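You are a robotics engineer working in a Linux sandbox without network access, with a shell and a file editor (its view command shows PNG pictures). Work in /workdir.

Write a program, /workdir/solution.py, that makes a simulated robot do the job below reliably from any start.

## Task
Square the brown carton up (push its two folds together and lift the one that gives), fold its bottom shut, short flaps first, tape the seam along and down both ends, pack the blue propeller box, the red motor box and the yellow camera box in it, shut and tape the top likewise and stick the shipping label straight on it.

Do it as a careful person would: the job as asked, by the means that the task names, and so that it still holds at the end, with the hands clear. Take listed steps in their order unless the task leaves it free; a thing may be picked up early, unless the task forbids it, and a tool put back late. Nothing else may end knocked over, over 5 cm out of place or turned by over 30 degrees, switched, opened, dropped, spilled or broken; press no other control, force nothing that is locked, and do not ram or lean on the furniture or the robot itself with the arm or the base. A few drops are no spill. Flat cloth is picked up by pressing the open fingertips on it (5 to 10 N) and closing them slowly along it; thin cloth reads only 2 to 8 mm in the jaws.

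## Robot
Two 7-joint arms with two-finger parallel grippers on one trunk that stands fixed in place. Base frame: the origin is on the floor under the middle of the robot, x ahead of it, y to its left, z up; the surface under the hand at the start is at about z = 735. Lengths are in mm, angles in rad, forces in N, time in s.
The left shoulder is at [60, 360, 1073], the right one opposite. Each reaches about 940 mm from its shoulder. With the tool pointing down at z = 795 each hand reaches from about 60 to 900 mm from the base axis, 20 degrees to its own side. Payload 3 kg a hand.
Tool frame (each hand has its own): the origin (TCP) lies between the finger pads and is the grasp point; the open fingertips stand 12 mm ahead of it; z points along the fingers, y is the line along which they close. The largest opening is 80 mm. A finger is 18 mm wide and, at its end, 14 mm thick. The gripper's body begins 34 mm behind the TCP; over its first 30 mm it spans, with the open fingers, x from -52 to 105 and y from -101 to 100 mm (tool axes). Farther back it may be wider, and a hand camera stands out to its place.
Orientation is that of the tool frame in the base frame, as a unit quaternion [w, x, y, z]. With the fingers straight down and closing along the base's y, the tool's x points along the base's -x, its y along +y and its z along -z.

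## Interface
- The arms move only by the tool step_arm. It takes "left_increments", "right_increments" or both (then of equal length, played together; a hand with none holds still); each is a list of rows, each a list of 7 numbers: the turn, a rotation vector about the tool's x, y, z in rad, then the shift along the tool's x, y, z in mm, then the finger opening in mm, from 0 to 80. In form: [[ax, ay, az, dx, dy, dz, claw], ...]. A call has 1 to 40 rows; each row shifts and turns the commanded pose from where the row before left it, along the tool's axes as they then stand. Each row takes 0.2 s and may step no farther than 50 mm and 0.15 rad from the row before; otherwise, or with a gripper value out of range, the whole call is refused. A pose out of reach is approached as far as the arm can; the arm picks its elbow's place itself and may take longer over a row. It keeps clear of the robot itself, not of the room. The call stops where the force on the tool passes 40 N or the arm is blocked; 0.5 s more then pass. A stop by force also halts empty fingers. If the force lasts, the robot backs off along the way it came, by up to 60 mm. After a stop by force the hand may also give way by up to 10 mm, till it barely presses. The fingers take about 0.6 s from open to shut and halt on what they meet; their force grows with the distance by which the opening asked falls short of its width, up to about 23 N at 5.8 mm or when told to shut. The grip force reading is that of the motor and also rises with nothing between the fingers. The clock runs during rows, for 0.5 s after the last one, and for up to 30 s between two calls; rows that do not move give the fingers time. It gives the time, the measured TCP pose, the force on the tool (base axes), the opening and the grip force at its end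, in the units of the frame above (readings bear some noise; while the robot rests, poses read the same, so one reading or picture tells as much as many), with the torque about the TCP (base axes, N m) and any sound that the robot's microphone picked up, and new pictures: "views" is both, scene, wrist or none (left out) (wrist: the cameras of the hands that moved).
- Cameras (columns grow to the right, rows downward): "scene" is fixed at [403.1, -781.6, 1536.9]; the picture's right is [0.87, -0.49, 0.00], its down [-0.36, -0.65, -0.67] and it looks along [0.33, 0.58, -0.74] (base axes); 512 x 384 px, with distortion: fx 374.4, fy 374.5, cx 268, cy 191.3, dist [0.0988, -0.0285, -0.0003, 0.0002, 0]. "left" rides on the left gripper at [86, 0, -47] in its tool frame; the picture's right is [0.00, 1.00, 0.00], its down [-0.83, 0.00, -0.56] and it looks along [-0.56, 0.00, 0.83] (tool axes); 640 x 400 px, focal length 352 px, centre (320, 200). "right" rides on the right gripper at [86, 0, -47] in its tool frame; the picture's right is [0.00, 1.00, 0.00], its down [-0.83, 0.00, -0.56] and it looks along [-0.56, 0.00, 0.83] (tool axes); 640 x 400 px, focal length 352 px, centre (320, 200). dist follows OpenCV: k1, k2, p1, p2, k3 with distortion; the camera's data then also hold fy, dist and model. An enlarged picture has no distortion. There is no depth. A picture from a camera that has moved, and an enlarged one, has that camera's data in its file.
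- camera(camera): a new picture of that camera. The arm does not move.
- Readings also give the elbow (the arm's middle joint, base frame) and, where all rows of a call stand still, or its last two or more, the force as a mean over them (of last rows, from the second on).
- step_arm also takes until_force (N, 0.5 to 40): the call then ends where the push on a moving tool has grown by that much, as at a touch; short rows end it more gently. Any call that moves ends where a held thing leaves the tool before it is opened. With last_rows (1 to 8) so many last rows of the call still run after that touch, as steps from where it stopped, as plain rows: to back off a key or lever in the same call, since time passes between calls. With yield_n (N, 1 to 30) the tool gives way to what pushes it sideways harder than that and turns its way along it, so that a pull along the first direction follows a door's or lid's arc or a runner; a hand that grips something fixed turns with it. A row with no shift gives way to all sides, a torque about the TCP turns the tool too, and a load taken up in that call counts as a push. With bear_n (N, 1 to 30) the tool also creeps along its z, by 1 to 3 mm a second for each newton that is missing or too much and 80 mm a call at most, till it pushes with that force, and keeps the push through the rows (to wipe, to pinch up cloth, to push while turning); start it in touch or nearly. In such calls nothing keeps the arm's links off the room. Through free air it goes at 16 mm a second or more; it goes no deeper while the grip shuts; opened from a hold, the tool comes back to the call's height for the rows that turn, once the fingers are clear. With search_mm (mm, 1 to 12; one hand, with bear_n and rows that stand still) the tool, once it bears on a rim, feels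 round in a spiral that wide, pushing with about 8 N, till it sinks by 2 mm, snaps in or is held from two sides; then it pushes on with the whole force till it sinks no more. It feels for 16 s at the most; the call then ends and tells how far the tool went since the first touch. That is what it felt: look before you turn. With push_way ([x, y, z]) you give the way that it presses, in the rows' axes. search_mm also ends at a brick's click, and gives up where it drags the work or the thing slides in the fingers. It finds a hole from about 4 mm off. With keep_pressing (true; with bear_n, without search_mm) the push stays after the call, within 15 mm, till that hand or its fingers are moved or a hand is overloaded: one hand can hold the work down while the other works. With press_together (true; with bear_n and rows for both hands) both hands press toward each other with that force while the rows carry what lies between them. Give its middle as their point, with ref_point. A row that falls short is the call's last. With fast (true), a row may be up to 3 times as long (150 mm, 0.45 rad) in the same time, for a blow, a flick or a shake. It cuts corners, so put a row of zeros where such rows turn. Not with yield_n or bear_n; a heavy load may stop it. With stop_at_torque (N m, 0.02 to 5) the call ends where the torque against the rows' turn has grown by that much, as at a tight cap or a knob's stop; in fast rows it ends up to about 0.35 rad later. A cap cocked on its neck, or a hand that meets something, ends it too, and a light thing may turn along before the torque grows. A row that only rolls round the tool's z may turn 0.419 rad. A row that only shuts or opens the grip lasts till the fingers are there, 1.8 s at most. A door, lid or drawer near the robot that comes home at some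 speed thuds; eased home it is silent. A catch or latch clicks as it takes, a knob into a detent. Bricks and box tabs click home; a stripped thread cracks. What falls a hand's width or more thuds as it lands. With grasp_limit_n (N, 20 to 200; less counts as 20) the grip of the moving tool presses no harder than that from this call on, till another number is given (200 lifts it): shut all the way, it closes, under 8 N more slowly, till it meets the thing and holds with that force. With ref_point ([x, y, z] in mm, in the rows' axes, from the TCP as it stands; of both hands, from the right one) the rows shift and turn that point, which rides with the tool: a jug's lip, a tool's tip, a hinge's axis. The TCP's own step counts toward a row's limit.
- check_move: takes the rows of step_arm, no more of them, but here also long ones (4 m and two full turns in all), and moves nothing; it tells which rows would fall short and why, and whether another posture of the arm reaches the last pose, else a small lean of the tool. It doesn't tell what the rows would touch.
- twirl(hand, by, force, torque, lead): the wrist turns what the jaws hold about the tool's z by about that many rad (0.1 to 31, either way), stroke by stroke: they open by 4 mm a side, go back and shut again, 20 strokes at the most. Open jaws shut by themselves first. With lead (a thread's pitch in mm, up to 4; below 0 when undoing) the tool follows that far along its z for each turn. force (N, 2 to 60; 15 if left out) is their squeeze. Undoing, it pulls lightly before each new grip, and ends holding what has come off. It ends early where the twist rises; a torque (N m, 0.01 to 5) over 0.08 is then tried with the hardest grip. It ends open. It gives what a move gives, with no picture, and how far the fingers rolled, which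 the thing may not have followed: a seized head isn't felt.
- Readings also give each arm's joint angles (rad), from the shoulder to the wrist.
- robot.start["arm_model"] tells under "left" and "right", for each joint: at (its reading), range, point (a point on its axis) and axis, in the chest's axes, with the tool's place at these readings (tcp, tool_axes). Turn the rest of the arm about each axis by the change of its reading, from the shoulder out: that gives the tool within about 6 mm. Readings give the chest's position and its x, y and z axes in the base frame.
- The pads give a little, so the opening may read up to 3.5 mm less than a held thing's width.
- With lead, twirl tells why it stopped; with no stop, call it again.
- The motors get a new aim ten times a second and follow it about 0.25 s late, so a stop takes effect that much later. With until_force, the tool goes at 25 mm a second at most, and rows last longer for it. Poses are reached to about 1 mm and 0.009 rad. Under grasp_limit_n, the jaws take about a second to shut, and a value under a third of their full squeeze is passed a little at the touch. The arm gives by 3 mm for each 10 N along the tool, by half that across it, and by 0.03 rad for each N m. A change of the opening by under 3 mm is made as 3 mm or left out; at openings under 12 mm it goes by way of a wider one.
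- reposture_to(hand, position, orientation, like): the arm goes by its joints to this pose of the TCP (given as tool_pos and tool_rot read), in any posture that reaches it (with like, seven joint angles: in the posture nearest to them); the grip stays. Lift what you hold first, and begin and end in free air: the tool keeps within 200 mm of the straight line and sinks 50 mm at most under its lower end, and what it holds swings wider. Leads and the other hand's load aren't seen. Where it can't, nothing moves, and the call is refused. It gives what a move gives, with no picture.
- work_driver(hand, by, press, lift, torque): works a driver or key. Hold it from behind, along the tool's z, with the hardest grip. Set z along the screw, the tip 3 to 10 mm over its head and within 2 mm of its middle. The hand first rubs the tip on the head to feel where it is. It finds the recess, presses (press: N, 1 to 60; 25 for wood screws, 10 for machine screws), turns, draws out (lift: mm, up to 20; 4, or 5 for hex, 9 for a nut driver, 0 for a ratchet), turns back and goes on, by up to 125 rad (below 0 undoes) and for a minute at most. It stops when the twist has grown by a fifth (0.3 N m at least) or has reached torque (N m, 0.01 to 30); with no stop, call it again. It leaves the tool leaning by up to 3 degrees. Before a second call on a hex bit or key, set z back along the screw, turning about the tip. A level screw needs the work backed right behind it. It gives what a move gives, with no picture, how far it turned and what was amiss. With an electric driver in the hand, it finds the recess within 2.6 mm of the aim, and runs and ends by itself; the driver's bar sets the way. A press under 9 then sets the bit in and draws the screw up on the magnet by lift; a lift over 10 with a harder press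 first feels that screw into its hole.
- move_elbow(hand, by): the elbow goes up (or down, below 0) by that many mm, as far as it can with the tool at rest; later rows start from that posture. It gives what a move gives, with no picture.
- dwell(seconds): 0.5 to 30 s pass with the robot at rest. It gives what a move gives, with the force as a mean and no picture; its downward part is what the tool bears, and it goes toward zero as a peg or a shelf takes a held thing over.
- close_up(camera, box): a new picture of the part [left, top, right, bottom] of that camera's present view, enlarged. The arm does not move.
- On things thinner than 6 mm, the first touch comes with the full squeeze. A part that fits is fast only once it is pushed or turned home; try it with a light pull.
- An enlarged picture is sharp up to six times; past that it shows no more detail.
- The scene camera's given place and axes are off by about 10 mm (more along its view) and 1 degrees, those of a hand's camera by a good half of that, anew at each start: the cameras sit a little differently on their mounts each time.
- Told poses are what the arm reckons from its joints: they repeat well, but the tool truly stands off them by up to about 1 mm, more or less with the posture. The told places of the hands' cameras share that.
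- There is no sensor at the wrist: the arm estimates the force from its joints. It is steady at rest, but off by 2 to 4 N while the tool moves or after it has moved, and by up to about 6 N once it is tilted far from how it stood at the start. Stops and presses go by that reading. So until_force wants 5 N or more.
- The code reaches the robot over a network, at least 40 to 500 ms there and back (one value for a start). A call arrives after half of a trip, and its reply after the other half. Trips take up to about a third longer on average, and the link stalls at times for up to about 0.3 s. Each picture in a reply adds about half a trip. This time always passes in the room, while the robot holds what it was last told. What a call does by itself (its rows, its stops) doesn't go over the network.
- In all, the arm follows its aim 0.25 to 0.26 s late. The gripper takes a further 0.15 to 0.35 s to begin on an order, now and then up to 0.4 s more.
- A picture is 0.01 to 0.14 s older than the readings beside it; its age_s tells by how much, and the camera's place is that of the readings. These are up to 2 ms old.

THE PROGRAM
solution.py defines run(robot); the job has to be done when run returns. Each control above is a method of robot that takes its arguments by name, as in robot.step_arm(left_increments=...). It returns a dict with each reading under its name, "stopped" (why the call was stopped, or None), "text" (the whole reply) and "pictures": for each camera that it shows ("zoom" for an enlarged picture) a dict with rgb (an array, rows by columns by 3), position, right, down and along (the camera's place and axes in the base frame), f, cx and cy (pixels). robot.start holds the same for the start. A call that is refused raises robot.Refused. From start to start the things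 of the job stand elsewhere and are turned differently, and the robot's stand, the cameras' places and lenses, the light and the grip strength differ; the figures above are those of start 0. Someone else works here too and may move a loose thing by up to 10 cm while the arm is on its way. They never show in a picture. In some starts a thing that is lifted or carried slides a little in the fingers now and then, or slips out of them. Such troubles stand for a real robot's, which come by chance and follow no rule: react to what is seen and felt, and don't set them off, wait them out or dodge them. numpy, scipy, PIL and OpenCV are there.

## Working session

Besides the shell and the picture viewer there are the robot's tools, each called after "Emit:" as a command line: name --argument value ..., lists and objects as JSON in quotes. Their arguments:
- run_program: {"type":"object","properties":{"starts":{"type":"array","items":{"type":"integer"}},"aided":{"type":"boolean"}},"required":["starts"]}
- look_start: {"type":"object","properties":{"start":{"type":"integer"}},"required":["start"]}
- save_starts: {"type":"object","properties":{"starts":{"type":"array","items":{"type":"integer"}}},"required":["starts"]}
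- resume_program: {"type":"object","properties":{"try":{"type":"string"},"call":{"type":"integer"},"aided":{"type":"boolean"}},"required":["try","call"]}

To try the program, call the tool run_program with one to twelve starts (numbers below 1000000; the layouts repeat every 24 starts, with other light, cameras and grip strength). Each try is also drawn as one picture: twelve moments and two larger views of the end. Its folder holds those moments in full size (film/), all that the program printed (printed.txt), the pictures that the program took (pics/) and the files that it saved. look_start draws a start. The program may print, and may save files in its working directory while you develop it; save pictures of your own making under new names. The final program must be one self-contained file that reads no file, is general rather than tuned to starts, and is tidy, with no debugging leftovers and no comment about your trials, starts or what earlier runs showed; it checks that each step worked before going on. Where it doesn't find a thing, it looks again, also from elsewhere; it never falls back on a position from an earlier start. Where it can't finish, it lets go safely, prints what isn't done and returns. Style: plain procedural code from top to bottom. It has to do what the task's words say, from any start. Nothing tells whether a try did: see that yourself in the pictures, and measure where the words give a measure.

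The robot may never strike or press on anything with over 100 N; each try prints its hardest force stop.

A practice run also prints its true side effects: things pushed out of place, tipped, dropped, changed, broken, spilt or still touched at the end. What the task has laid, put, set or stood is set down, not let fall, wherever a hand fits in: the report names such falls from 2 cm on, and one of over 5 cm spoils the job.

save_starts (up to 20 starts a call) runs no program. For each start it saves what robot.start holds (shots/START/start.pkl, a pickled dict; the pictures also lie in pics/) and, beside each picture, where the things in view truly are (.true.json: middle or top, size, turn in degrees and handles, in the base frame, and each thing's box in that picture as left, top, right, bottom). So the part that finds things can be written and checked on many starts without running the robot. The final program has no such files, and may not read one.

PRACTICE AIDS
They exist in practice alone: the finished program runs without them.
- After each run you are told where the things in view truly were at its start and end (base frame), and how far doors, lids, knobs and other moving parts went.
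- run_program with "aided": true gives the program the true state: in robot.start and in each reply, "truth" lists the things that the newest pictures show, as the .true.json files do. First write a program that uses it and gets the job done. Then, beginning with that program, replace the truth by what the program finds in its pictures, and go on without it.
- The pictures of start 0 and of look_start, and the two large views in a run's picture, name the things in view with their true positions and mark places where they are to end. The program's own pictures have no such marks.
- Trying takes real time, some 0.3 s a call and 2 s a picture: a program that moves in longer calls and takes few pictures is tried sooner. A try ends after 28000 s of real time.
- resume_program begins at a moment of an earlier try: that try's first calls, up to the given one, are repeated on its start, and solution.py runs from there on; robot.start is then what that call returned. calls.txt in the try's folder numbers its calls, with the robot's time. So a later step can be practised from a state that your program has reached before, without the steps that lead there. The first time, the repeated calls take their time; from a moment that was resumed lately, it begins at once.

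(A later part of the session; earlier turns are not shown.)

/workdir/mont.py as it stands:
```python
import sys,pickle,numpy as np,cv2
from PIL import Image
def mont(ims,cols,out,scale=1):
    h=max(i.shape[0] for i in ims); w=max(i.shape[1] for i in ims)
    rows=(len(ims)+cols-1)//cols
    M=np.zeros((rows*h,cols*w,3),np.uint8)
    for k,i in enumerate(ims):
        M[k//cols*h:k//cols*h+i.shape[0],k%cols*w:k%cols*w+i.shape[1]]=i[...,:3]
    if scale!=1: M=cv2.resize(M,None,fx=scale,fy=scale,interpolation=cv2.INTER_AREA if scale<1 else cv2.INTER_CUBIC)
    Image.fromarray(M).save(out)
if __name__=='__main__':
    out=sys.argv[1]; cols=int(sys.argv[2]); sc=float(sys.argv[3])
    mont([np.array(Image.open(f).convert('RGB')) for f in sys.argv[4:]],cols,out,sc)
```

```bash
cd /workdir && cat src/4boxes.py src/5carton.py
```

```text
# ---------------------------------------------------------------- survey

REST = {'left': (vec(420, 300, SAFE), DOWN, 80), 'right': (vec(420, -480, SAFE), DOWN, 80)}


def rest(*hands):
    travel(**{hand: REST[hand] for hand in hands})


def survey():
    """Calibrate the cameras, find everything and choose where to work."""
    views = [((vec(400, 150, 1190), rot(Y, -8) @ DOWN), (vec(400, -430, 1190), rot(Y, -8) @ DOWN)),
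             ((vec(620, 260, 1080), rot(Z, -90) @ DOWN), (vec(620, -440, 1080), rot(Z, 90) @ DOWN)),
             ((vec(620, 100, 1000), rot(Z, 45) @ DOWN), (vec(620, -340, 1000), rot(Z, -45) @ DOWN))]
    pictures = {hand: [] for hand in HANDS}
    for left, right in views:
        travel(over=0, left=left, right=right)
        for hand in HANDS:
            pictures[hand].append(photograph(hand))
    calibrate(pictures['left'] + pictures['right'])
    S.edge, S.end = find_table(pictures['left'][1], pictures['left'][0])
    S.clear = 900

    def first(hand, what, finder, y):
        for picture in pictures[hand]:
            found = finder(picture)
            if found is not None:
                return found
        return seek(hand, what, finder, vec(S.edge + 220, y, TABLE), 420)

    S.boxes = {colour: first('left', f'the {colour} box', lambda p: find_box(p, colour), 120) for colour in BOXES}
    S.label = first('left', 'the label', find_label, 120)
    S.gun = first('right', 'the tape gun', find_gun, -560)
    S.carton = first('right', 'the carton', lambda p: find_carton(p, FLAT, vec(S.edge + 190, -170, 0), 150, 40), -250)
    roll = placed(S.gun[None], vec(35, 10, 0)[None])[0, 0]
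    S.lying = vec(S.edge + 85, max(-135, roll[1] + 378), 0)
    choose_work_place()


# ---------------------------------------------------------------- handling the boxes

# How each box is held for packing: the hand's lean, and how far from the box's middle it grips.
HOLDS = {'blue': (10, 18), 'red': (10, -15), 'yellow': (20, 6)}


def hand_points(opening):
    """Points on the outside of the fingers, the gripper's body and its camera, in tool axes."""
    half = opening / 2
    points = [(x, s * y, z) for x in (-10, 10) for s in (-1, 1) for y, z in ((half, 12), (half + 14, 12), (half + 26, -8))]
    points += [(x, y, z) for x in (-19, 19) for y in np.linspace(-102, 102, 9) for z in (-34, -100)]
    points += [(x, y, z) for x in (-52, 80, 115) for y in (-17, 17) for z in (-45, -85)]
    return np.array(points + [(50 * cos(a), 50 * sin(a), z) for a in range(0, 360, 45) for z in (-112, -160, -200)])


def gap(points, solids):
    """The least distance from points to solids, each a place, half a length, half a width and a top."""
    least = np.inf
    for place, length, breadth, top in solids:
        local = (points - vec(*place[:2], top)) @ rot(Z, place[2])
        outside = np.stack([np.abs(local[..., 0]) - length, np.abs(local[..., 1]) - breadth, local[..., 2]], -1)
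        least = np.minimum(least, (np.linalg.norm(np.maximum(outside, 0), axis=-1) + np.minimum(outside.max(-1), 0)).min(-1))
    return least


def feeder():
    return vec(*placed(S.label[None], vec(14, 0, 0)[None])[0, 0, :2], S.label[2]), 73, 60, 812


def obstacles(but, packing):
    """What stands around a box: the feeder, the other boxes and, for packing, the open carton."""
    solids = [feeder()] + [(place, size[0] / 2, size[1] / 2, TABLE + size[2]) for colour, (place, size) in S.boxes.items() if colour != but]
    return solids + [(S.standing, 125, 110, 870), (S.standing, 125, 140, 925)] * packing


def reach(hand, p, R):
    """How far the wrist is from the shoulder, measured level."""
    return np.linalg.norm((p - 207 * R[:, 2] - SHOULDER[hand])[:2])


def best_grasp(colour, place, size, packing):
    """The roomiest way for the left hand to take a box, or None: a waypoint, the yaw, tilt and offset of the hold."""
    tilt, offset = HOLDS[colour]
    ways = [(tilt, offset)] if packing else [(t, o * (size[0] / 2 - 18)) for t in (0, 10, -10, 20, -20) for o in (0, -.7, .7)]
    solids, opening, options = obstacles(colour, packing), min(size[1] + 20, 80), []
    for yaw in (place[2], place[2] + 180):
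        for tilt, offset in ways:
            for roll in (0, -6, 6, -12, 12):
                R = rot(Z, yaw) @ rot(X, roll) @ rot(Y, tilt) @ DOWN
                p = vec(*place[:2], TABLE + size[2] - 3) + rot(Z, yaw) @ X * offset
                room = gap(p + hand_points(opening) @ R.T, solids)
                far = reach('left', p, R)
                twist = wrap(yaw - bearing(p - SHOULDER['left']) + 45)
                if room > 4 and far < 775 and abs(twist) < 150:
                    cost = abs(roll) + (abs(tilt) + abs(offset)) / 4 * (not packing) + abs(twist) / 40
                    options.append((min(room, 20) - cost - max(far - 740, 0) / 3, (p, R, opening), (yaw, tilt, offset)))
    return max(options, key=lambda option: option[0])[1:] if options else None


def held_at(place, z, hold):
    """The pose that brings the held box level to a place, its top at height z."""
    _, tilt, offset = hold
    return vec(*place[:2], z - 3) + rot(Z, place[2]) @ X * offset, rot(Z, place[2]) @ rot(Y, tilt) @ DOWN


def look_for_box(colour, here=False):
    target = vec(*S.boxes[colour][0][:2], TABLE)
    S.boxes[colour] = seek('left', f'the {colour} box', lambda p: find_box(p, colour), target, 330, here=here)


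def take_box(colour, packing):
    """Pick a box up with the left hand and tell how it is held; None if there is no way to take it so."""
    for attempt in range(6):
        place, size = S.boxes[colour]
        grasp = best_grasp(colour, place, size, packing)
        if grasp is None:
            return None
        travel(over=S.clear, left=shifted(grasp[0], Z * 130))
        look_for_box(colour, here=True)
        if np.linalg.norm(S.boxes[colour][0][:2] - place[:2]) > 15:
            continue
        grasp = best_grasp(colour, *S.boxes[colour], packing)
        if grasp is None:
            return None
        travel(over=S.aim['left'][0][2], left=shifted(grasp[0], Z * 45))
        if not go('left', grasp[0], step=12, until_force=12) and holds(grip('left', 0), colour):
            go('left', shifted(S.aim['left'], Z * 30), step=15)
            if holds(width('left'), colour):
                return grasp[1]
        let_go(colour)
    raise Trouble(f'the {colour} box could not be picked up')


def holds(opening, colour):
    return abs(opening + 1 - S.boxes[colour][1][1]) < 5


def let_go(colour):
    grip('left', min(S.boxes[colour][1][1] + 16, 80))
    go('left', shifted(S.aim['left'], Z * 90))


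def outline(place, size):
    return placed(place[None], grid(np.linspace(-.5, .5, 7) * size[0], np.linspace(-.5, .5, 3) * size[1], TABLE).reshape(-1, 3))[0]


def out_of_the_way(colour, place, size):
    points = outline(place, size)
    return points[:, 1].min() > S.lying[1] + 215 and best_grasp(colour, place, size, True) is not None


def parking_spot(colour):
    place, size = S.boxes[colour]
    spots = []
    for x in np.arange(S.edge + 40, S.edge + 300, 15):
        for y in np.arange(S.lying[1] + 240, S.end - 30, 15):
            for yaw in (0, 90):
                points = outline(vec(x, y, yaw), size)
                room = min(gap(points, obstacles(colour, False)) - 40, points[:, 0].min() - S.edge - 12,
                           S.end - 12 - points[:, 1].max())
                if room > 0:
                    spots.append((min(room, 10) + min(y, 260) / 8 - np.linalg.norm(vec(x, y) - place[:2]) / 40, vec(x, y, yaw)))
    for _, spot in sorted(spots, key=lambda s: -s[0]):
        if out_of_the_way(colour, spot, size):
            return spot
    raise Trouble(f'there is no room to put the {colour} box aside')


def put_aside(colour):
    """Move a box to where it is clear of the work and easy to take."""
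    for attempt in range(4):
        if out_of_the_way(colour, *S.boxes[colour]):
            return
        hold = take_box(colour, False)
        if hold is None:
            raise Trouble(f'the {colour} box is out of reach')
        spot, size = parking_spot(colour), S.boxes[colour][1]
        spot[2] = -45 + wrap(spot[2] + 45, 180) if abs(hold[0]) > 0 else spot[2]
        goal = held_at(spot, TABLE + size[2], hold)
        try:
            travel(over=S.clear - 40, left=shifted(goal, Z * 20))
            go('left', shifted(goal, Z * .5), step=8, until_force=12)
            S.boxes[colour] = (spot, size)
        except Trouble:
            if holds(width('left'), colour):
                raise
        let_go(colour)
        look_for_box(colour, here=True)
    raise Trouble(f'the {colour} box could not be put aside')


def clear_the_table():
    rest('right')
    for colour in sorted(S.boxes, key=lambda c: -S.boxes[c][0][1]):
        put_aside(colour)

# ---------------------------------------------------------------- squaring the carton

def look_at_flat(guess):
    middle = placed(guess[None], vec(0, -85, TABLE)[None])[0, 0]

    def finder(picture):
        place = find_carton(picture, FLAT, guess, 45, 20, least=.6)
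        return find_carton(picture, FLAT, guess, 130, 35) if place is None else place

    S.carton = seek('right', 'the carton', finder, middle, 430)


def drag_carton():
    """Slide the flat carton to the front of the table, where both hands reach it."""
    def pressing(place, height):
        return placed(place[None], vec(0, -105, height)[None])[0, 0], rot(Z, place[2]) @ DOWN, 80

    travel(over=S.clear, left=REST['left'])
    look_at_flat(S.carton)
    for attempt in range(6):
        way = S.lying - S.carton
        if np.linalg.norm(way[:2]) < 14 and abs(way[2]) < 4:
            return
        way[:2] += unit(way[:2]) * 6
        travel(over=820, right=pressing(S.carton, 775))
        go('right', pressing(S.carton, 754), step=6)
        go('right', pressing(S.carton + way * vec(.35, .5, .15), 754), pressing(S.carton + way, 754), step=12, turn=3)
        go('right', pressing(S.carton + way, 790), step=18)
        look_at_flat(S.lying)
    raise Trouble('the flat carton could not be brought into reach')


def square_up():
    """Push the two folds together and swing the one that gives up; the right hand keeps the carton square."""
    fold, _, left = axes(S.carton)
    fold, Rc = fold + left * 120, rot(Z, S.carton[2])

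    def stop(angle, squeeze):
        return fold + left * (max(9, 52 - 60 * cos(angle) / sin(angle)) - squeeze) + Z * 15, Rc @ frame(-Z, Y), 50

    def catch(angle, squeeze):
        R = Rc @ rot(X, 6) @ DOWN
        corner = fold + left * (squeeze - 240 - 170 * cos(angle)) + Z * (170 * sin(angle) + 7.7 * cos(angle) + 2)
        return corner - Z * 80 * sin(6) - R @ vec(0, -40, 12), R, 80

    travel(over=S.clear, left=shifted(stop(2, -12), Z * 20), right=shifted(catch(2, -12), Z * 20))
    move(left=[stop(2, -12)], right=[catch(2, -12)], step=5)
    stages = [(2, 15), (4, 15), (6, 14), (9, 10), (14, 6)] + [(angle, 5) for angle in (20, 30, 45, 53, 60, 70, 80, 90)]
    for part in (stages[:1], stages[1:3], stages[3:6], stages[6:]):
        move(left=[stop(*stage) for stage in part], right=[catch(*stage) for stage in part], step=6)
    go('left', shifted(S.aim['left'], left * 25), shifted(S.aim['left'], left * 60 + Z * 150))
    S.carton = vec(*(fold - left * 125)[:2], S.carton[2])

    def stepping(foot, side, tilt, opening):
        R = Rc @ rot(X, tilt) @ DOWN
        return foot - R @ vec(0, side * (opening / 2 + 7), 12), R, opening

    # One fingertip stays pressed on the roof while the other steps toward its middle.
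    foot = S.aim['right'][0] + S.aim['right'][1] @ vec(0, 47, 12) - Z * 2
    openings = range(80, 15, -8)
    go('right', stepping(foot, 1, -7, 80), *[stepping(foot, 1, -7, o) for o in [*openings, 16, 16]], turn=3)
    foot = foot - left * 30
    go('right', stepping(foot, -1, 7, 16), *[stepping(foot, -1, 7, o) for o in [*openings[::-1], 80, 80]],
       stepping(foot - Z * 6, -1, 0, 80), turn=3)


def reposture(hand, goal, like):
    x, y, z, w = Rotation.from_matrix(goal[1]).as_quat()
    S.now = S.robot.reposture_to(hand=hand, position=[float(v) for v in goal[0]],
                                 orientation=[float(v) for v in (w, x, y, z)], like=like)
    S.aim[hand] = pose(hand)
    if S.now['stopped']:
        raise Trouble('a change of posture ended early: ' + S.now['stopped'])


def true_up():
    """Look into the lying carton and slide its roof until the walls stand plumb."""
    middle, ahead, _ = axes(S.carton, 820)

    def finder(picture):
        roof = find_carton(picture, ROOF, S.carton, 35, 10)
        return None if roof is None else (roof, find_rack(picture, roof))

    travel(over=S.clear, left=viewpoint(middle - ahead * 110 + Y * 190, 330, -20, 15))
    for attempt in range(3):
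        roof, rack = seek('left', 'the squared carton', finder, middle - ahead * 90, 330, (-20, -35), 15, attempt > 0)
        left = axes(roof)[2]
        S.carton = roof - left * rack
        if abs(rack + 2) < 1.6:
            return
        go('right', shifted(S.aim['right'], -left * (rack + 2)), step=4)
    if abs(rack + 2) > 3:
        raise Trouble('the carton would not stand square')


def crease_bottom_short_flaps():
    """Fold the short flaps into the lying carton, so far that they spring back to a right angle."""
    middle, ahead, left = axes(S.carton, 795)
    level = pointing(S.carton[2], 0)

    def pushing(side, angle):
        """The hand slants round the far flap's tip at first, and toward the end wall at last."""
        slant = np.interp(angle, (-15, 60, 90, 165), (-15 * (side < 0), 0, 0, 20 * side))
        arm = np.interp(angle, (0, 60, 110, 170), (70, 56, 47, 42))
        normal = left * side * cos(angle) - ahead * sin(angle)
        point = middle - ahead * (47 + arm * cos(angle)) + left * side * (118 - arm * sin(angle))
        return touching(point + 2 * normal, normal, rot(Z, slant) @ level)

    def outside(y):
        return middle - ahead * 160 + left * y, level

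    near = vec(max(S.edge - 100, 390), S.carton[1] + 250, 940)
    travel(over=960, left=(near, rot(Z, -45) @ DOWN, 0))
    reposture('left', (near, level), [.9, .8, 0, 2.1, -2.3, 1.4, -.2])
    go('left', outside(170))
    for side in (1, -1):
        start = pushing(side, -17)
        go('left', back_off(start, 34), start, step=25)
        if go('left', *[pushing(side, angle) for angle in np.linspace(0, 182, 16)], step=8, turn=4, until_force=24):
            raise Trouble('a short flap jammed')
        eased = shifted(pushing(side, 165), -ahead * 10)
        go('left', eased, shifted(eased, -ahead * 60), outside(side * 60), step=15)
        go('right', shifted(S.aim['right'], left * 5 if side > 0 else Z * 40 - left * 10), step=8)


def stand_bottom_up():
    """Pinch the upper long flap and swing the carton on end."""
    S.clear = 1000
    S.carton = seek('right', 'the squared carton', lambda p: find_carton(p, ROOF, S.carton), vec(*S.carton[:2], 910), 330,
                    spins=(90, 60, 0))
    rest('right')
    middle, ahead, _ = axes(S.carton, 821.5)
    pinch, R = middle - ahead * 109 + Z * 87, pointing(S.carton[2], 0, -90)

    def carrying(share, lift):
        tip = 90 * min(share, 1)
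        spin = (S.standing[2] + 90 - S.carton[2]) * share / 2
        Q = rot(Z, spin + S.carton[2]) @ rot(Y, tip) @ rot(Z, -S.carton[2])
        spot = S.carton[:2] + (S.standing[:2] - S.carton[:2]) * share / 2
        return vec(*spot, TABLE + 137 * sin(tip) + 87 * cos(tip) + lift) + Q @ (pinch - middle), Q @ R

    go('left', (pinch - ahead * 75, R, 50))
    go('left', (pinch, R), step=15)
    if not 1 < grip('left', 0) < 7:
        raise Trouble('the long flap was missed')
    go('left', *[carrying(share, 20) for share in np.linspace(0, 2, 13)], step=25)
    go('left', carrying(2, 0), step=5)
    grip('left', 30)
    go('left', shifted(S.aim['left'], Z * 60))
    S.carton, S.clear = S.standing.copy(), SAFE
```

```bash
cd /workdir && cat src/6seal.py dev.py build.sh terse.sh
```

```text
# ---------------------------------------------------------------- shutting and taping

SIDES = {'left': 1, 'right': -1}


def on_long_flap(hand, top, angle, arm, pitch, face=1):
    """Shut fingertips on the outer (or, with face -1, inner) face of the long flap on the hand's side."""
    middle, _, left = axes(S.carton, top - 2)
    out = left * SIDES[hand]
    normal = face * (out * cos(angle) + Z * sin(angle))
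    point = middle + out * 86.5 + arm * (Z * cos(angle) - out * sin(angle)) + 2 * normal
    return touching(point, normal, pointing(S.carton[2] - 90 * SIDES[hand], pitch))


def fold_long_flaps(top, start):
    """Crease both long flaps from the sides, then hold them shut with the left hand's open fingers."""
    def arcs(*angles):
        return {hand: [on_long_flap(hand, top, angle, 55, 32) for angle in angles] for hand in HANDS}

    outside = {hand: back_off(path[0], 45) for hand, path in arcs(start - 12).items()}
    travel(over=top + 130, **outside)
    move(**arcs(start - 12), step=15)
    if move(**arcs(*np.linspace(start, 85, 9)), step=10, until_force=22):
        raise Trouble('the long flaps jammed')
    move(**{hand: path + [back_off(path[-1], 70)] for hand, path in arcs(65, 40).items()}, step=15)
    middle, ahead, left = axes(S.carton, top)
    above, R = middle - ahead * 85, rot(Z, S.carton[2]) @ DOWN
    travel(over=top + 110, left=(above + Z * 95, R, 70), right=viewpoint(middle - Z * 20, 400, S.carton[2] + 90, 15))
    go('left', *[(above + Z * (12 + 72 * cos(angle)), R, np.clip(173 - 144 * sin(angle), 30, 70))
                 for angle in (40, 50, 60, 75, 90, 97)], step=6)
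    edges, guess = shut_edges(top), S.carton
    S.carton = seek('right', 'the shut carton', lambda p: find_carton(p, edges, guess, 30, 10), middle - Z * 20, 400,
                    (guess[2] + 90, guess[2] + 110), 15, here=True)


def on_gun(middle, u, w, opening=0):
    """The right hand's grip on the tape gun whose nose points along u and whose roll stands out along w.

    The hand leans back so far that the handle's end bears on it and the heavy nose cannot droop.
    """
    return middle - u * 40 - w * 17, rot(w, -18.5) @ frame(-np.cross(u, w), -u), opening


def rolling(point, ahead, tilt):
    """The grip that puts the gun's roller at a point, nose down and its handle tilted back from 'ahead'."""
    u, w = ahead * sin(tilt) - Z * cos(tilt), ahead * cos(tilt) + Z * sin(tilt)
    return on_gun(point - u * 141.5 + w * 50.5, u, w)


def at_gun_rest(opening=0):
    return on_gun(*axes(S.gun, 764), opening)


def look_for_gun(here=False):
    S.gun = seek('right', 'the tape gun', find_gun, vec(*S.gun[:2], 780) - X * 40, 330, lean=12, here=here)


def take_gun():
    look_for_gun()
    for attempt in range(4):
        before = S.gun
        travel(over=900, right=shifted(at_gun_rest(60), Z * 150))
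        look_for_gun(here=True)
        if np.linalg.norm(S.gun[:2] - before[:2]) > 15:
            continue
        S.gun_home = S.gun if S.gun_home is None else S.gun_home
        grasp = at_gun_rest(60)
        travel(over=900, right=shifted(grasp, Z * 45))
        if not go('right', grasp, step=12, until_force=12) and 18 < grip('right', 0) < 26:
            go('right', shifted(at_gun_rest(), Z * 40), step=12)
            return
        grip('right', 60)
        go('right', shifted(S.aim['right'], Z * 100))
    raise Trouble('the tape gun could not be picked up')


def put_gun_back():
    S.gun = S.gun_home
    place = at_gun_rest()
    go('right', shifted(place, Z * 170), shifted(place, Z * 20))
    go('right', shifted(place, Z), step=6)
    grip('right', 60)
    go('right', shifted(S.aim['right'], Z * 130))


def tape_seam(top):
    """Roll tape up the far end, along the seam and down the near end, and cut it."""
    middle, ahead, left = axes(S.carton, top)

    def roller(x, z, tilt, y=0):
        return rolling(middle + ahead * x + left * y + Z * z, ahead, tilt)

    end = 123.3
    for attempt in range(4):
        take_gun()
        try:
            go('right', shifted(S.aim['right'], Z * 130), roller(60, 60, 30, -230), roller(end + 36, 30, 0, -110),
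               roller(end + 32, -55, -10), step=30, turn=6)
            break
        except Slipped:
            grip('right', 80)
    go('right', roller(end + 14, -55, -10), step=10)
    go('right', roller(end + 1, -55, -10), roller(end + 1, -55, -10), step=4)
    go('right', roller(end + 1, -20, -10), roller(end + 1, 0, -10), step=5)
    go('right', roller(end - 1, 12, -8), roller(end - 6, 12, -4), roller(end - 7, 7, 0), step=4)
    go('right', roller(end - 20, 7, 5), roller(end - 55, 7, 5), step=6)
    holder = touching(middle + ahead * 10 + left * 50, Z, pointing(S.carton[2] - 80, 50))
    go('left', shifted(S.aim['left'], Z * 18), shifted(S.aim['left'], Z * 35 - ahead * 20 + left * 40),
       shifted(S.aim['left'], Z * 50 + left * 230), step=25)
    go('right', roller(40, 6, 10), roller(-13, 6, 25), roller(-63, 6, 40), roller(20 - end, 6, 50), roller(10 - end, 6, 55), step=8)
    travel(over=top + 70, left=shifted(holder, Z * 15))
    go('left', shifted(holder, -Z * 13), step=5)
    go('right', roller(-end - 10, 6, 60), roller(-end - 14, 0, 60), roller(-end - 14, -10, 60), step=5)
    go('right', roller(-end - 1, -10, 60), roller(-end - 1, -10, 60), step=4)
    go('right', roller(-end - 1, -60, 60), step=6)
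    for tilt in (48, 42, 39, 36, 33):
        go('right', roller(-end - 4, -60, tilt), step=8, turn=3)
        if heard('snap'):
            break
    move(right=[roller(-end - 30, -58, 44), roller(-end - 35, 40, 35), roller(-60, 60, 30, -250)],
         left=[shifted(holder, -Z * 13), shifted(holder, Z * 30), back_off(holder, 120)], step=25)


def choose_work_place():
    """Where the carton will stand: on the table, clear of its neighbours and within reach of both hands."""
    points = np.vstack([grid(np.linspace(-125, 125, 11), vec(-90, 90), TABLE).reshape(-1, 3),
                        grid(vec(125, 160), np.linspace(-35, 35, 3), TABLE).reshape(-1, 3)])

    def margin(place):
        middle, ahead, left = axes(place, TOP)
        p, R, _ = rolling(middle - ahead * 137, ahead, 60)
        margins = vec(place[0] - S.edge - 100, S.edge + 185 - place[0], place[1] - S.gun[1] - 315,
                      gap(placed(place[None], points)[0], [feeder()]) - 12,
                      np.linalg.norm(p - 207 * R[:, 2] - SHOULDER['right']) - 275,
                      800 - reach('right', *rolling(middle + ahead * 150, ahead, -10)[:2]),
                      775 - reach('left', middle + left * 50, DOWN))
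        return np.exp(-margins / 8).sum() + abs(place[2] + 12) / 100 + abs(place[1] + 130) / 300

    places = np.stack(np.meshgrid(np.arange(580, 700, 6.), np.arange(-190, -80, 10.), np.arange(-24, 5, 4.)), -1)
    S.standing = min(places.reshape(-1, 3), key=margin)


def shut_bottom():
    fold_long_flaps(BOTTOM, 0)


def tape_bottom():
    tape_seam(BOTTOM)
#!/bin/bash
# build.sh [devrun.py]: final = src/[1-9]*.py ; dev = final + dev.py + run override on stdin
cd /workdir; cat src/[1-9]*.py > solution.py
if [ "$1" = dev ]; then cat src/dev.py - >> solution.py; fi
python3 -m py_compile solution.py
#!/bin/bash
# joins T lines onto the move lines
R=${1:-$(ls -d runs/*/ | tail -1)}; python3 - $R <<'P'
import sys,re
o=[]
for l in open(sys.argv[1]+'/log.txt'):
    l=l.rstrip()
    if l.startswith('    T') and o: o[-1]+=' |'+l[5:]
    else: o.append(l)
import os
for l in o[-int(os.environ.get('N',70)):]: print(re.sub(' +',' ',l)[:int(os.environ.get('W',190))])
P
python3 mont.py v/a.png ${C:-2} ${Z:-1} $(ls $R/s[0-9]*.png) 2>/dev/null; datecat: dev.py: No such file or directory
```

```bash
cd /workdir && cat src/1core.py; cat src/dev.py
```

```text
"""Erect a carton, pack three boxes in it, tape it shut and label it.

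Lengths are in mm and angles in degrees. A pose is (position, rotation matrix), and a waypoint
is a pose with an optional finger opening. A place on the table is (x, y, yaw).
"""
from types import SimpleNamespace

import cv2
import numpy as np
from scipy.optimize import least_squares
from scipy.spatial.transform import Rotation

X, Y, Z = np.eye(3)
HANDS = ('left', 'right')
SHOULDER = {'left': np.array([60., 360., 1073.]), 'right': np.array([60., -360., 1073.])}
TABLE = 735.
SAFE = 1090.            # a fingertip at this height clears everything on the table

S = SimpleNamespace()   # the robot, its last readings and what is known of the scene


class Trouble(Exception):
    """A step did not work."""


class Slipped(Trouble):
    """What a hand held has left it."""


# ---------------------------------------------------------------- geometry

def vec(*values):
    return np.array(values, float)


def unit(v):
    return np.asarray(v, float) / np.linalg.norm(v)


def sin(angle):
    return np.sin(np.radians(angle))


def cos(angle):
    return np.cos(np.radians(angle))


def wrap(angle, period=360):
    return (angle + period / 2) % period - period / 2


def bearing(v):
    return np.degrees(np.arctan2(v[1], v[0]))


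def rot(axis, angle):
    return Rotation.from_rotvec(unit(axis) * np.radians(angle)).as_matrix()


def frame(z, x):
    """The tool's orientation with its fingers along z and its camera side toward x."""
    z = unit(z)
    x = unit(x - z * (x @ z))
    return np.column_stack([x, np.cross(z, x), z])


DOWN = frame(-Z, -X)


def pointing(azimuth, pitch, roll=0):
    """The hand points toward the azimuth and down by the pitch; unrolled, its camera is on top."""
    return rot(Z, azimuth) @ rot(Y, pitch) @ rot(X, roll) @ frame(X, Z)


def axes(place, z=TABLE):
    """The origin, forward axis and left axis of a place."""
    return vec(place[0], place[1], z), rot(Z, place[2]) @ X, rot(Z, place[2]) @ Y


def shifted(waypoint, by):
    return (waypoint[0] + by, *waypoint[1:])


def back_off(waypoint, distance):
    return shifted(waypoint, -waypoint[1][:, 2] * distance)


def touching(point, normal, R):
    """The waypoint at which the shut fingertips just touch a surface, their middle over this point."""
    return point + normal * (np.abs(normal @ R) @ vec(9, 14, 0)) - R[:, 2] * 12, R, 0


# ---------------------------------------------------------------- motion

def pose(hand):
    w, x, y, z = S.now[hand + '_tool_rot']
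    return vec(*S.now[hand + '_tool_pos']), Rotation.from_quat([x, y, z, w]).as_matrix()


def force(hand):
    return vec(*S.now[hand + '_contact_force'])


def width(hand):
    return S.now[hand + '_grip_width']


def heard(sound):
    return sound in S.sounds


def move(step=45, turn=8, **options):
    """Take the hands named in the options through their waypoints, side by side."""
    paths = {hand: options.pop(hand) for hand in HANDS if hand in options}
    rows = {hand: [] for hand in paths}
    for i in range(max(map(len, paths.values()))):
        goals = {hand: path[min(i, len(path) - 1)] for hand, path in paths.items()}
        turns = {hand: Rotation.from_matrix(S.aim[hand][1].T @ goals[hand][1]).as_rotvec() for hand in paths}
        count = int(np.ceil(max(max(np.linalg.norm(goals[hand][0] - S.aim[hand][0]) / step,
                                    np.degrees(np.linalg.norm(turns[hand])) / turn, 1) for hand in paths)))
        for hand, goal in goals.items():
            p, R = S.aim[hand]
            if len(goal) > 2:
                S.claw[hand] = goal[2]
            for k in range(count):
                now = R @ Rotation.from_rotvec(turns[hand] * k / count).as_matrix()
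                row = [*turns[hand] / count, *now.T @ (goal[0] - p) / count, S.claw[hand]]
                rows[hand].append([float(v) for v in row])
            S.aim[hand] = goal[:2]
    S.sounds = ''
    for i in range(0, max(map(len, rows.values())), 40):
        S.now = S.robot.step_arm(**{hand + '_increments': r[i:i + 40] for hand, r in rows.items()}, **options)
        S.sounds += ' '.join(line for line in S.now['text'].split('\n') if line.startswith('heard'))
        if S.now['stopped'] or 'short' in S.now['text']:
            for hand in paths:
                S.aim[hand] = pose(hand)
            if 'left the tool' in S.now['text']:
                raise Slipped('a thing slipped out of the fingers')
            if 'until_force' in options and S.now['stopped']:
                return True
            raise Trouble('a move ended early: ' + (S.now['stopped'] or 'out of reach'))
    return False


def go(hand, *waypoints, **options):
    return move(**{hand: waypoints}, **options)


def grip(hand, opening, **options):
    """Set the fingers, give them time, and tell how wide they stand."""
    go(hand, *[(*S.aim[hand], opening)] * 3, **options)
    return width(hand)


def lean_and_spin(R):
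    """Split an orientation into a lean from straight down and a spin about the vertical."""
    axis = np.cross(-Z, R[:, 2])
    lean = axis / max(np.linalg.norm(axis), 1e-9) * np.arccos(np.clip(-R[2, 2], -1, 1))
    return lean, bearing(Rotation.from_rotvec(-lean).as_matrix() @ R @ DOWN.T @ X)


def swing(hand, start, goal):
    """Waypoints from one pose to another that turn the wrist the way its last joint allows."""
    side = 1 if hand == 'left' else -1
    ends = []
    for p, R in (start[:2], goal[:2]):
        lean, spin = lean_and_spin(R)
        middle = bearing(p - 207 * R[:, 2] - SHOULDER[hand]) - 45 * side
        ends.append(vec(*p, *lean, middle + wrap(spin - middle)))
    change = ends[1] - ends[0]
    count = int(max(abs(change[6]) / 24, np.linalg.norm(change[3:6]) / .4)) + 1
    steps = [ends[0] + change * k / count for k in range(1, count + 1)]
    return [(s[:3], Rotation.from_rotvec(s[3:6]).as_matrix() @ rot(Z, s[6]) @ DOWN, *goal[2:]) for s in steps]


def route(hand, goal, over):
    """Waypoints up to the height 'over', across and down to the goal."""
    p, R = S.aim[hand]
    up, across = (vec(*p[:2], max(p[2], over)), R), (vec(*goal[0][:2], max(goal[0][2], over)), *goal[1:])
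    return [up, *swing(hand, up, across), goal]


def travel(over=SAFE, **goals):
    """Bring hands through free air to their goals."""
    routes = {hand: route(hand, goal, over) for hand, goal in goals.items()}
    longest = max(map(len, routes.values()))
    move(**{hand: r[:-1] + r[-2:-1] * (longest - len(r)) + r[-1:] for hand, r in routes.items()})
    for hand, goal in goals.items():
        if np.linalg.norm(pose(hand)[0] - goal[0]) > 1.6:
            S.aim[hand] = pose(hand)
            go(hand, goal)


def begin(robot):
    S.robot, S.now, S.sounds, S.gun_home = robot, robot.start, '', None
    S.aim = {hand: pose(hand) for hand in HANDS}
    S.claw = {hand: 80 for hand in HANDS}
    S.mount = {hand: np.zeros(6) for hand in HANDS}


# ================================================================ DEV ONLY
import pickle, os, time
from PIL import Image
np.set_printoptions(suppress=True,precision=2,linewidth=200)
D=SimpleNamespace(n=0,k=0,T={},pics=[],verbose=True,tag='')
def log(*a):
    with open('log.txt','a') as f: print(*a,file=f)
def I(v): return '('+','.join('%d'%round(float(x)) for x in v)+')'
def truth(r,show=True):
    for t in r.get('truth') or []: D.T[t['name']]=t
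    Q={t['name'].replace('brown carton','').strip():t for t in r.get('truth') or []}
    s=' '.join('%s=%.0f'%(''.join(w[0] for w in n.split()[:-1])+n.split()[-1][0].upper(),t['now']) for n,t in sorted(Q.items()) if 'now' in t and abs(t['now'])>1.5 and n not in('back wall','right wall'))
    c=Q.get('')
    g=Q.get('red tape gun')
    if g and g['centre'][2]>770:
        p,R=pose('right'); s+=' gun'+I((np.array(g['centre'])-p)@R)+' t%.0f'%(g['tilt']-np.degrees(np.arccos(-R[2,2])))
    s+=''.join(' '+n for n in Q if 'tape' in n and n!='red tape gun')
    w=([I([*c['centre'],c['yaw'],c['tilt']])] if c else [])+s.split(); old=getattr(D,'w',set())
    if show and Q: log('    T',*[x for x in w if x not in old]); D.w=set(w)
class Spy:
    def __init__(s,r): s.r=r; s.start=r.start; s.Refused=r.Refused
    def __getattr__(s,name):
        f=getattr(s.r,name)
        def call(**kw):
            r=f(**kw); D.n+=1
            if name=='camera':
                r['pictures'][kw['camera']]['opening']=S.now.get(kw['camera']+'_grip_width',0)
                truth(r,False); D.pics.append((D.n,kw['camera'],r['pictures'][kw['camera']],r.get('truth')))
            elif 'left_tool_pos' in r and D.verbose:
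                o='#%d'%D.n
                for h in HANDS:
                    if h+'_increments' in kw or kw.get('hand')==h:
                        p=np.array(r[h+'_tool_pos']); q=np.array(r[h+'_joint angles']); lo,hi=np.array(RANGE).T; m=np.minimum(q-lo,hi-q)
                        o+=' %s%s e%s F%s g%.0f'%(h[0],I(p),I(p-S.aim[h][0]),I(r[h+'_contact_force']),r[h+'_grip_width'])+(' M%.2f gf%.0f'%(np.array(r[h+'_torque'])@pose(h)[1][:,2],r[h+'_grip_force']) if 19<r[h+'_grip_width']<33 and h=='right' else '')+(' j%d!%.2f'%(m.argmin()+1,m.min()) if m.min()<.15 else '')
                x=[l for l in r['text'].split('\n') if not l.startswith(('left','right','time','chest','stopped','stops so')) and l]
                log(o,(r['stopped'] or '')[:90],' '.join(x)[:150])
            return r
        return call
RANGE=[[-2.86234, 2.86234], [-1.72788, 1.72788], [-2.86234, 2.86234], [0.10472, 3.03687], [-2.86234, 2.86234], [-0.57596, 3.12414], [-3.64774, 2.07694]]
def snap(P=None,size=250,cam='scene'):
    D.k+=1; name='s%02d'%D.k; R=S.robot.r
    if P is None: r=R.camera(camera=cam); pic=r['pictures'][cam]
    else:
        if not hasattr(D,'scene'):
            D.scene=R.start.get('pictures',{}).get('scene')
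            if D.scene is None: D.scene=R.camera(camera=cam)['pictures'][cam]; D.n+=1
        pic=D.scene; d=np.array(P)-pic['position']; z=d@pic['along']; u=pic['cx']+pic['f']*(d@pic['right'])/z; v=pic['cy']+pic['f']*(d@pic['down'])/z
        hh=size*pic['f']/z; H,W=pic['rgb'].shape[:2]
        r=R.close_up(camera=cam,box=[int(max(0,u-hh*W/H)),int(max(0,v-hh)),int(min(W,u+hh*W/H)),int(min(H,v+hh))]); pic=r['pictures']['zoom']
    D.n+=1; Image.fromarray(pic['rgb']).save(name+'.png'); log('   snap',name); truth(r); return pic
def tr(): truth(S.robot.r.camera(camera='scene')); D.n+=1
def thing(n):
    t=D.T.get(n); log('    ',n,t and {k:v for k,v in t.items() if k in('centre','yaw','tilt')}); return t
def joints(): log('    q',*[np.round(S.now[h+'_joint angles'],2) for h in HANDS])
def mark(name):
    log('== %s call %d t=%.0f'%(name,D.n,S.now['time_s']))
    pickle.dump(({k:v for k,v in vars(S).items() if k not in('robot','now')},D.n,D.T,getattr(D,'scene',None)),open('mark_%s.pkl'%name,'wb'))
def restore(path):
    st,D.n,D.T,sc=pickle.load(open(path,'rb')); vars(S).update(st)
    if sc is not None: D.scene=sc
def dump(): pickle.dump((D.pics,{k:v for k,v in vars(S).items() if k not in('robot','now')}),open('pics.pkl','wb'))
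def check():
    T=D.T
    def e(p,t,dy=0,per=360): return np.round(vec(p[0]-t['centre'][0],p[1]-t['centre'][1],wrap(p[2]-t['yaw']-dy,per)),1)
    o=['edge',round(S.edge),'end',S.end]
    for c,nm in(('blue','blue propeller box'),('red','red motor box'),('yellow','yellow camera box')):
        if nm in T and c in S.boxes: o+=[c,I(S.boxes[c][0]),e(S.boxes[c][0],T[nm],0,180)]
    if 'shipping label' in T: o+=['label',e(S.label,T['shipping label'],90)]
    if 'red tape gun' in T: o+=['gun',I(S.gun),e(S.gun,T['red tape gun'])]
    log(*o)
def ctruth():
    T=D.T; a,b=T.get('brown carton'),T.get('brown carton back wall')
    log('   carton est',np.round(S.carton,1),'q%.2f'%np.mean(S.q),'true front',a and (a['centre'],a['yaw']),'back',b and b['centre'])
def stages(robot,names,start=None):
    begin(Spy(robot))
    if start: restore(start)
    try:
        for n in names:
            (globals()[n] if isinstance(n,str) else n)()
            if isinstance(n,str):
                if D.verbose: tr()
                ctruth(); mark(n)
                if n in('survey','clear_the_table'): check()
    except Exception as e:
        import traceback; log('FAIL',repr(e),[(f.name,f.lineno) for f in traceback.extract_tb(e.__traceback__)][1:]); joints(); snap()
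    dump()
def tracing(fn):
    """run fn with every multi-waypoint go split up and traced"""
    global go
    old=go
    def g(hand,*ws,**o):
        for w in ws:
            r=old(hand,w,**o); tr()
            if r: break
        return r
    go=g
    try: fn()
    finally: go=old
def sn(): snap(vec(*S.carton[:2],860),260)
def after(fn):
    """run fn with the truth logged after every move"""
    global move
    old=move
    def g(*a,**o):
        r=old(*a,**o); tr(); return r
    move=g
    try: fn()
    finally: move=old
def ends(top):
    """montage of the carton's far end, top and near end, rectified"""
    m,a,l=axes(S.carton,top); v=D.verbose; D.verbose=False; out=[]
    def rect(pic,o,ex,ey,w,h):
        g=o+np.arange(-w,w,.7)[None,:,None]*ex+np.arange(-h,h,.7)[:,None,None]*ey
        return sample(pic['rgb'],project(pic,g))
    travel(over=top+140,left=REST['left'],right=(m+a*195-l*150+Z*110,rot(Z,S.carton[2]+130)@rot(Y,-12)@DOWN,80))
    p=photograph('right'); out.append(rect(p,m+a*123.3-Z*35,l,-Z,70,50)); out.append(rect(p,m+a*60,l,a,70,70))
    travel(over=top+140,right=(m-a*135-l*60+Z*150,rot(Z,S.carton[2]+20)@rot(Y,-12)@DOWN,80))
    q=photograph('right'); out.append(rect(q,m-a*60,l,a,70,70)); out.append(rect(q,m-a*123.3-Z*35,-l,-Z,70,50))
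    H=max(o.shape[0] for o in out); D.k+=1
    Image.fromarray(np.hstack([np.pad(o,((0,H-o.shape[0]),(0,4),(0,0))) for o in out])).save('s%02d.png'%D.k); D.verbose=v
```

```bash
cd /workdir && ls runs | tail -15; tail -60 solution.py; cat runs/058_start19/log.txt | tail -90 | cut -c1-200
```

```text
048_start19
049_start19
050_start19
051_start19
052_start19
053_start19
054_start19
055_start19
056_start19
057_start19
058_start19
059_start1
059_start19
059_start2
060_start19
    if start: restore(start)
    try:
        for n in names:
            (globals()[n] if isinstance(n,str) else n)()
            if isinstance(n,str):
                if D.verbose: tr()
                ctruth(); mark(n)
                if n in('survey','clear_the_table'): check()
    except Exception as e:
        import traceback; log('FAIL',repr(e),[(f.name,f.lineno) for f in traceback.extract_tb(e.__traceback__)][1:]); joints(); snap()
    dump()
def tracing(fn):
    """run fn with every multi-waypoint go split up and traced"""
    global go
    old=go
    def g(hand,*ws,**o):
        for w in ws:
            r=old(hand,w,**o); tr()
            if r: break
        return r
    go=g
    try: fn()
    finally: go=old
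def sn(): snap(vec(*S.carton[:2],860),260)
def after(fn):
    """run fn with the truth logged after every move"""
    global move
    old=move
    def g(*a,**o):
        r=old(*a,**o); tr(); return r
    move=g
    try: fn()
    finally: move=old
def ends(top):
    """montage of the carton's far end, top and near end, rectified"""
    m,a,l=axes(S.carton,top); v=D.verbose; D.verbose=False; out=[]
    def rect(pic,o,ex,ey,w,h):
        g=o+np.arange(-w,w,.7)[None,:,None]*ex+np.arange(-h,h,.7)[:,None,None]*ey
        return sample(pic['rgb'],project(pic,g))
    travel(over=top+140,left=REST['left'],right=(m+a*195-l*150+Z*110,rot(Z,S.carton[2]+130)@rot(Y,-12)@DOWN,80))
    p=photograph('right'); out.append(rect(p,m+a*123.3-Z*35,l,-Z,70,50)); out.append(rect(p,m+a*60,l,a,70,70))
    travel(over=top+140,right=(m-a*135-l*60+Z*150,rot(Z,S.carton[2]+20)@rot(Y,-12)@DOWN,80))
    q=photograph('right'); out.append(rect(q,m-a*60,l,a,70,70)); out.append(rect(q,m-a*123.3-Z*35,-l,-Z,70,50))
    H=max(o.shape[0] for o in out); D.k+=1
    Image.fromarray(np.hstack([np.pad(o,((0,H-o.shape[0]),(0,4),(0,0))) for o in out])).save('s%02d.png'%D.k); D.verbose=v
def exp():
    top=BOTTOM; middle, ahead, left = axes(S.carton, top); end=123.3
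    def roller(x, z, tilt, y=0): return rolling(middle + ahead * x + left * y + Z * z, ahead, tilt)
    take_gun(); log('tq',S.now['right_torque'])
    go('right', shifted(S.aim['right'], Z * 130), roller(60, 60, 30, -230), roller(end + 50, 30, 10, -110), roller(end + 50, -50, 10), step=30, turn=6)
    for t in (-10,10,30): go('right',roller(end+60,-50,t))
    for t in (10,20,30):
        log('tau',t)
        go('right',roller(end+40,-50,t),step=15)
        for d in (16,8,0,-8): go('right',roller(end+d,-50,t),step=4)
        tr()
    go('right',roller(end+40,-50,20),step=15); go('right',roller(end-2,-50,20),step=4)
    for z,d in ((-35,-5),(-20,-8),(-5,-11)): go('right',roller(end+d,z,20),step=4)
    tr(); snap(middle+ahead*end,130)
def run(robot): stages(robot,[exp],'/workdir/runs/054_start19/mark_shut_bottom.pkl')
#107 r(504,-484,1001) e(-1,0,2) F(1,-2,1) g80  
    T (606,-216,871,-4,90) bbF=90 fbF=90 lbF=92 lW=88 rbF=90
#109 r(504,-485,999) e(0,0,0) F(0,-2,1) g80  
    T
#112 r(631,-506,914) e(0,0,0) F(2,-2,1) g60  
    T
#115 r(505,-485,1000) e(0,0,1) F(2,0,2) g80  
    T rbF=90
#118 r(632,-506,809) e(1,0,0) F(1,-2,2) g60  
    T
#120 r(632,-506,764) e(1,1,0) F(1,0,3) g60  
    T
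#122 r(632,-506,765) e(1,1,1) F(2,-1,4) g22 M0.13 gf20  
    T
#124 r(632,-507,804) e(1,0,0) F(2,-1,-2) g22 M0.12 gf20  
    T gun(-38,18,13) t-18
#126 r(834,-148,1044) e(1,0,2) F(-1,-3,-5) g22 M0.22 gf20  
    T rbF=90 gun(-38,16,15) t19
#128 r(816,-147,1044) e(1,0,2) F(1,-2,-5) g22 M0.24 gf20  
    T gun(-37,18,14) t18
#130 r(805,-146,1044) e(2,0,2) F(6,-2,-5) g23 M-0.37 gf20  
    T gun(-36,18,14)
#132 r(804,-147,1100) e(2,-1,3) F(3,-2,-7) g23 M-0.27 gf20  
    T gun(-37,19,15)
#134 r(764,-143,1117) e(0,-1,5) F(2,-3,2) g22 M0.32 gf20  heard: rip
    T (606,-215,871,-4,90) gun(-38,17,14)
#136 r(700,-138,1120) e(1,-1,5) F(3,-2,4) g22 M0.18 gf21  heard: rip
    T gun(-38,18,14)
#138 l(556,106,977) e(-1,1,0) F(1,0,1) g30  
    T (607,-215,871,-4,90) gun(-37,18,15)
#140 r(403,-113,1076) e(30,-3,15) F(1,-4,2) g22 M-0.43 gf20  heard: rip, rip, rip, rip, rip, rip
#141 r(374,-110,1063) e(1,0,2) F(0,-3,2) g22 M-0.21 gf20 j4!0.07  heard: rip
    T gun(-38,18,14) t10
#143 l(627,-73,954) e(0,0,0) F(0,2,2) g0  
    T
#145 l(627,-74,939) e(0,-1,13) F(-5,2,28) g0  
    T (606,-216,871,-4,90) gun(-38,18,15)
#147 r(338,-107,1035) e(1,0,1) F(1,-2,-4) g22 M0.39 gf19 j4!0.00  
    T (607,-215,871,-4,90) gun(-38,18,14) t9
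#149 r(350,-107,1035) e(0,1,1) F(-3,-2,-3) g23 M0.58 gf20 j4!0.03  
    T gun(-40,14,14) t10
#151 r(351,-107,985) e(0,1,2) F(-2,-3,-2) g24 M0.67 gf20 j4!0.02  
    T
#153 r(376,-110,1012) e(1,1,2) F(1,-3,-5) g24 M0.27 gf20 j4!0.11  
    T t12
#155 r(391,-111,1023) e(0,0,2) F(1,-2,-4) g24 M0.33 gf19  
    T t13
#157 r(398,-111,1029) e(-1,1,3) F(-4,-1,-3) g23 M0.47 gf20  
    T gun(-40,14,13) t14
#159 r(407,-112,1034) e(-1,1,4) F(-8,-3,1) g24 M0.64 gf20  
    T gun(-40,13,14) t15
#161 r(414,-112,1039) e(-2,2,5) F(-8,-1,4) g24 M0.64 gf20  
    T (608,-215,871,-4,90) gun(-41,13,14)
#163 l(620,3,1031) e(0,0,0) F(1,1,2) g0 r(472,-369,1160) e(0,0,2) F(0,0,-5) g23 M0.35 gf20  heard: snap
    T (607,-215,871,-4,90) gun(-41,15,13) t16
#165 r(630,-506,785) e(-1,1,1) F(1,-1,-4) g22 M0.41 gf20  
#166 r(630,-506,766) e(-1,1,1) F(1,0,-4) g22 M-0.19 gf20  
#167 r(631,-506,766) e(-1,1,1) F(2,-1,-1) g60  
#168 r(630,-507,896) e(-1,0,1) F(2,-1,-1) g60  
    T
   carton est [ 614.1 -130.2   -4.8] q0.80 true front ([607.0, -215.0, 871.0], -4.0) back [626.0, -42.0, 871.0]
== put_gun_back call 169 t=397
```

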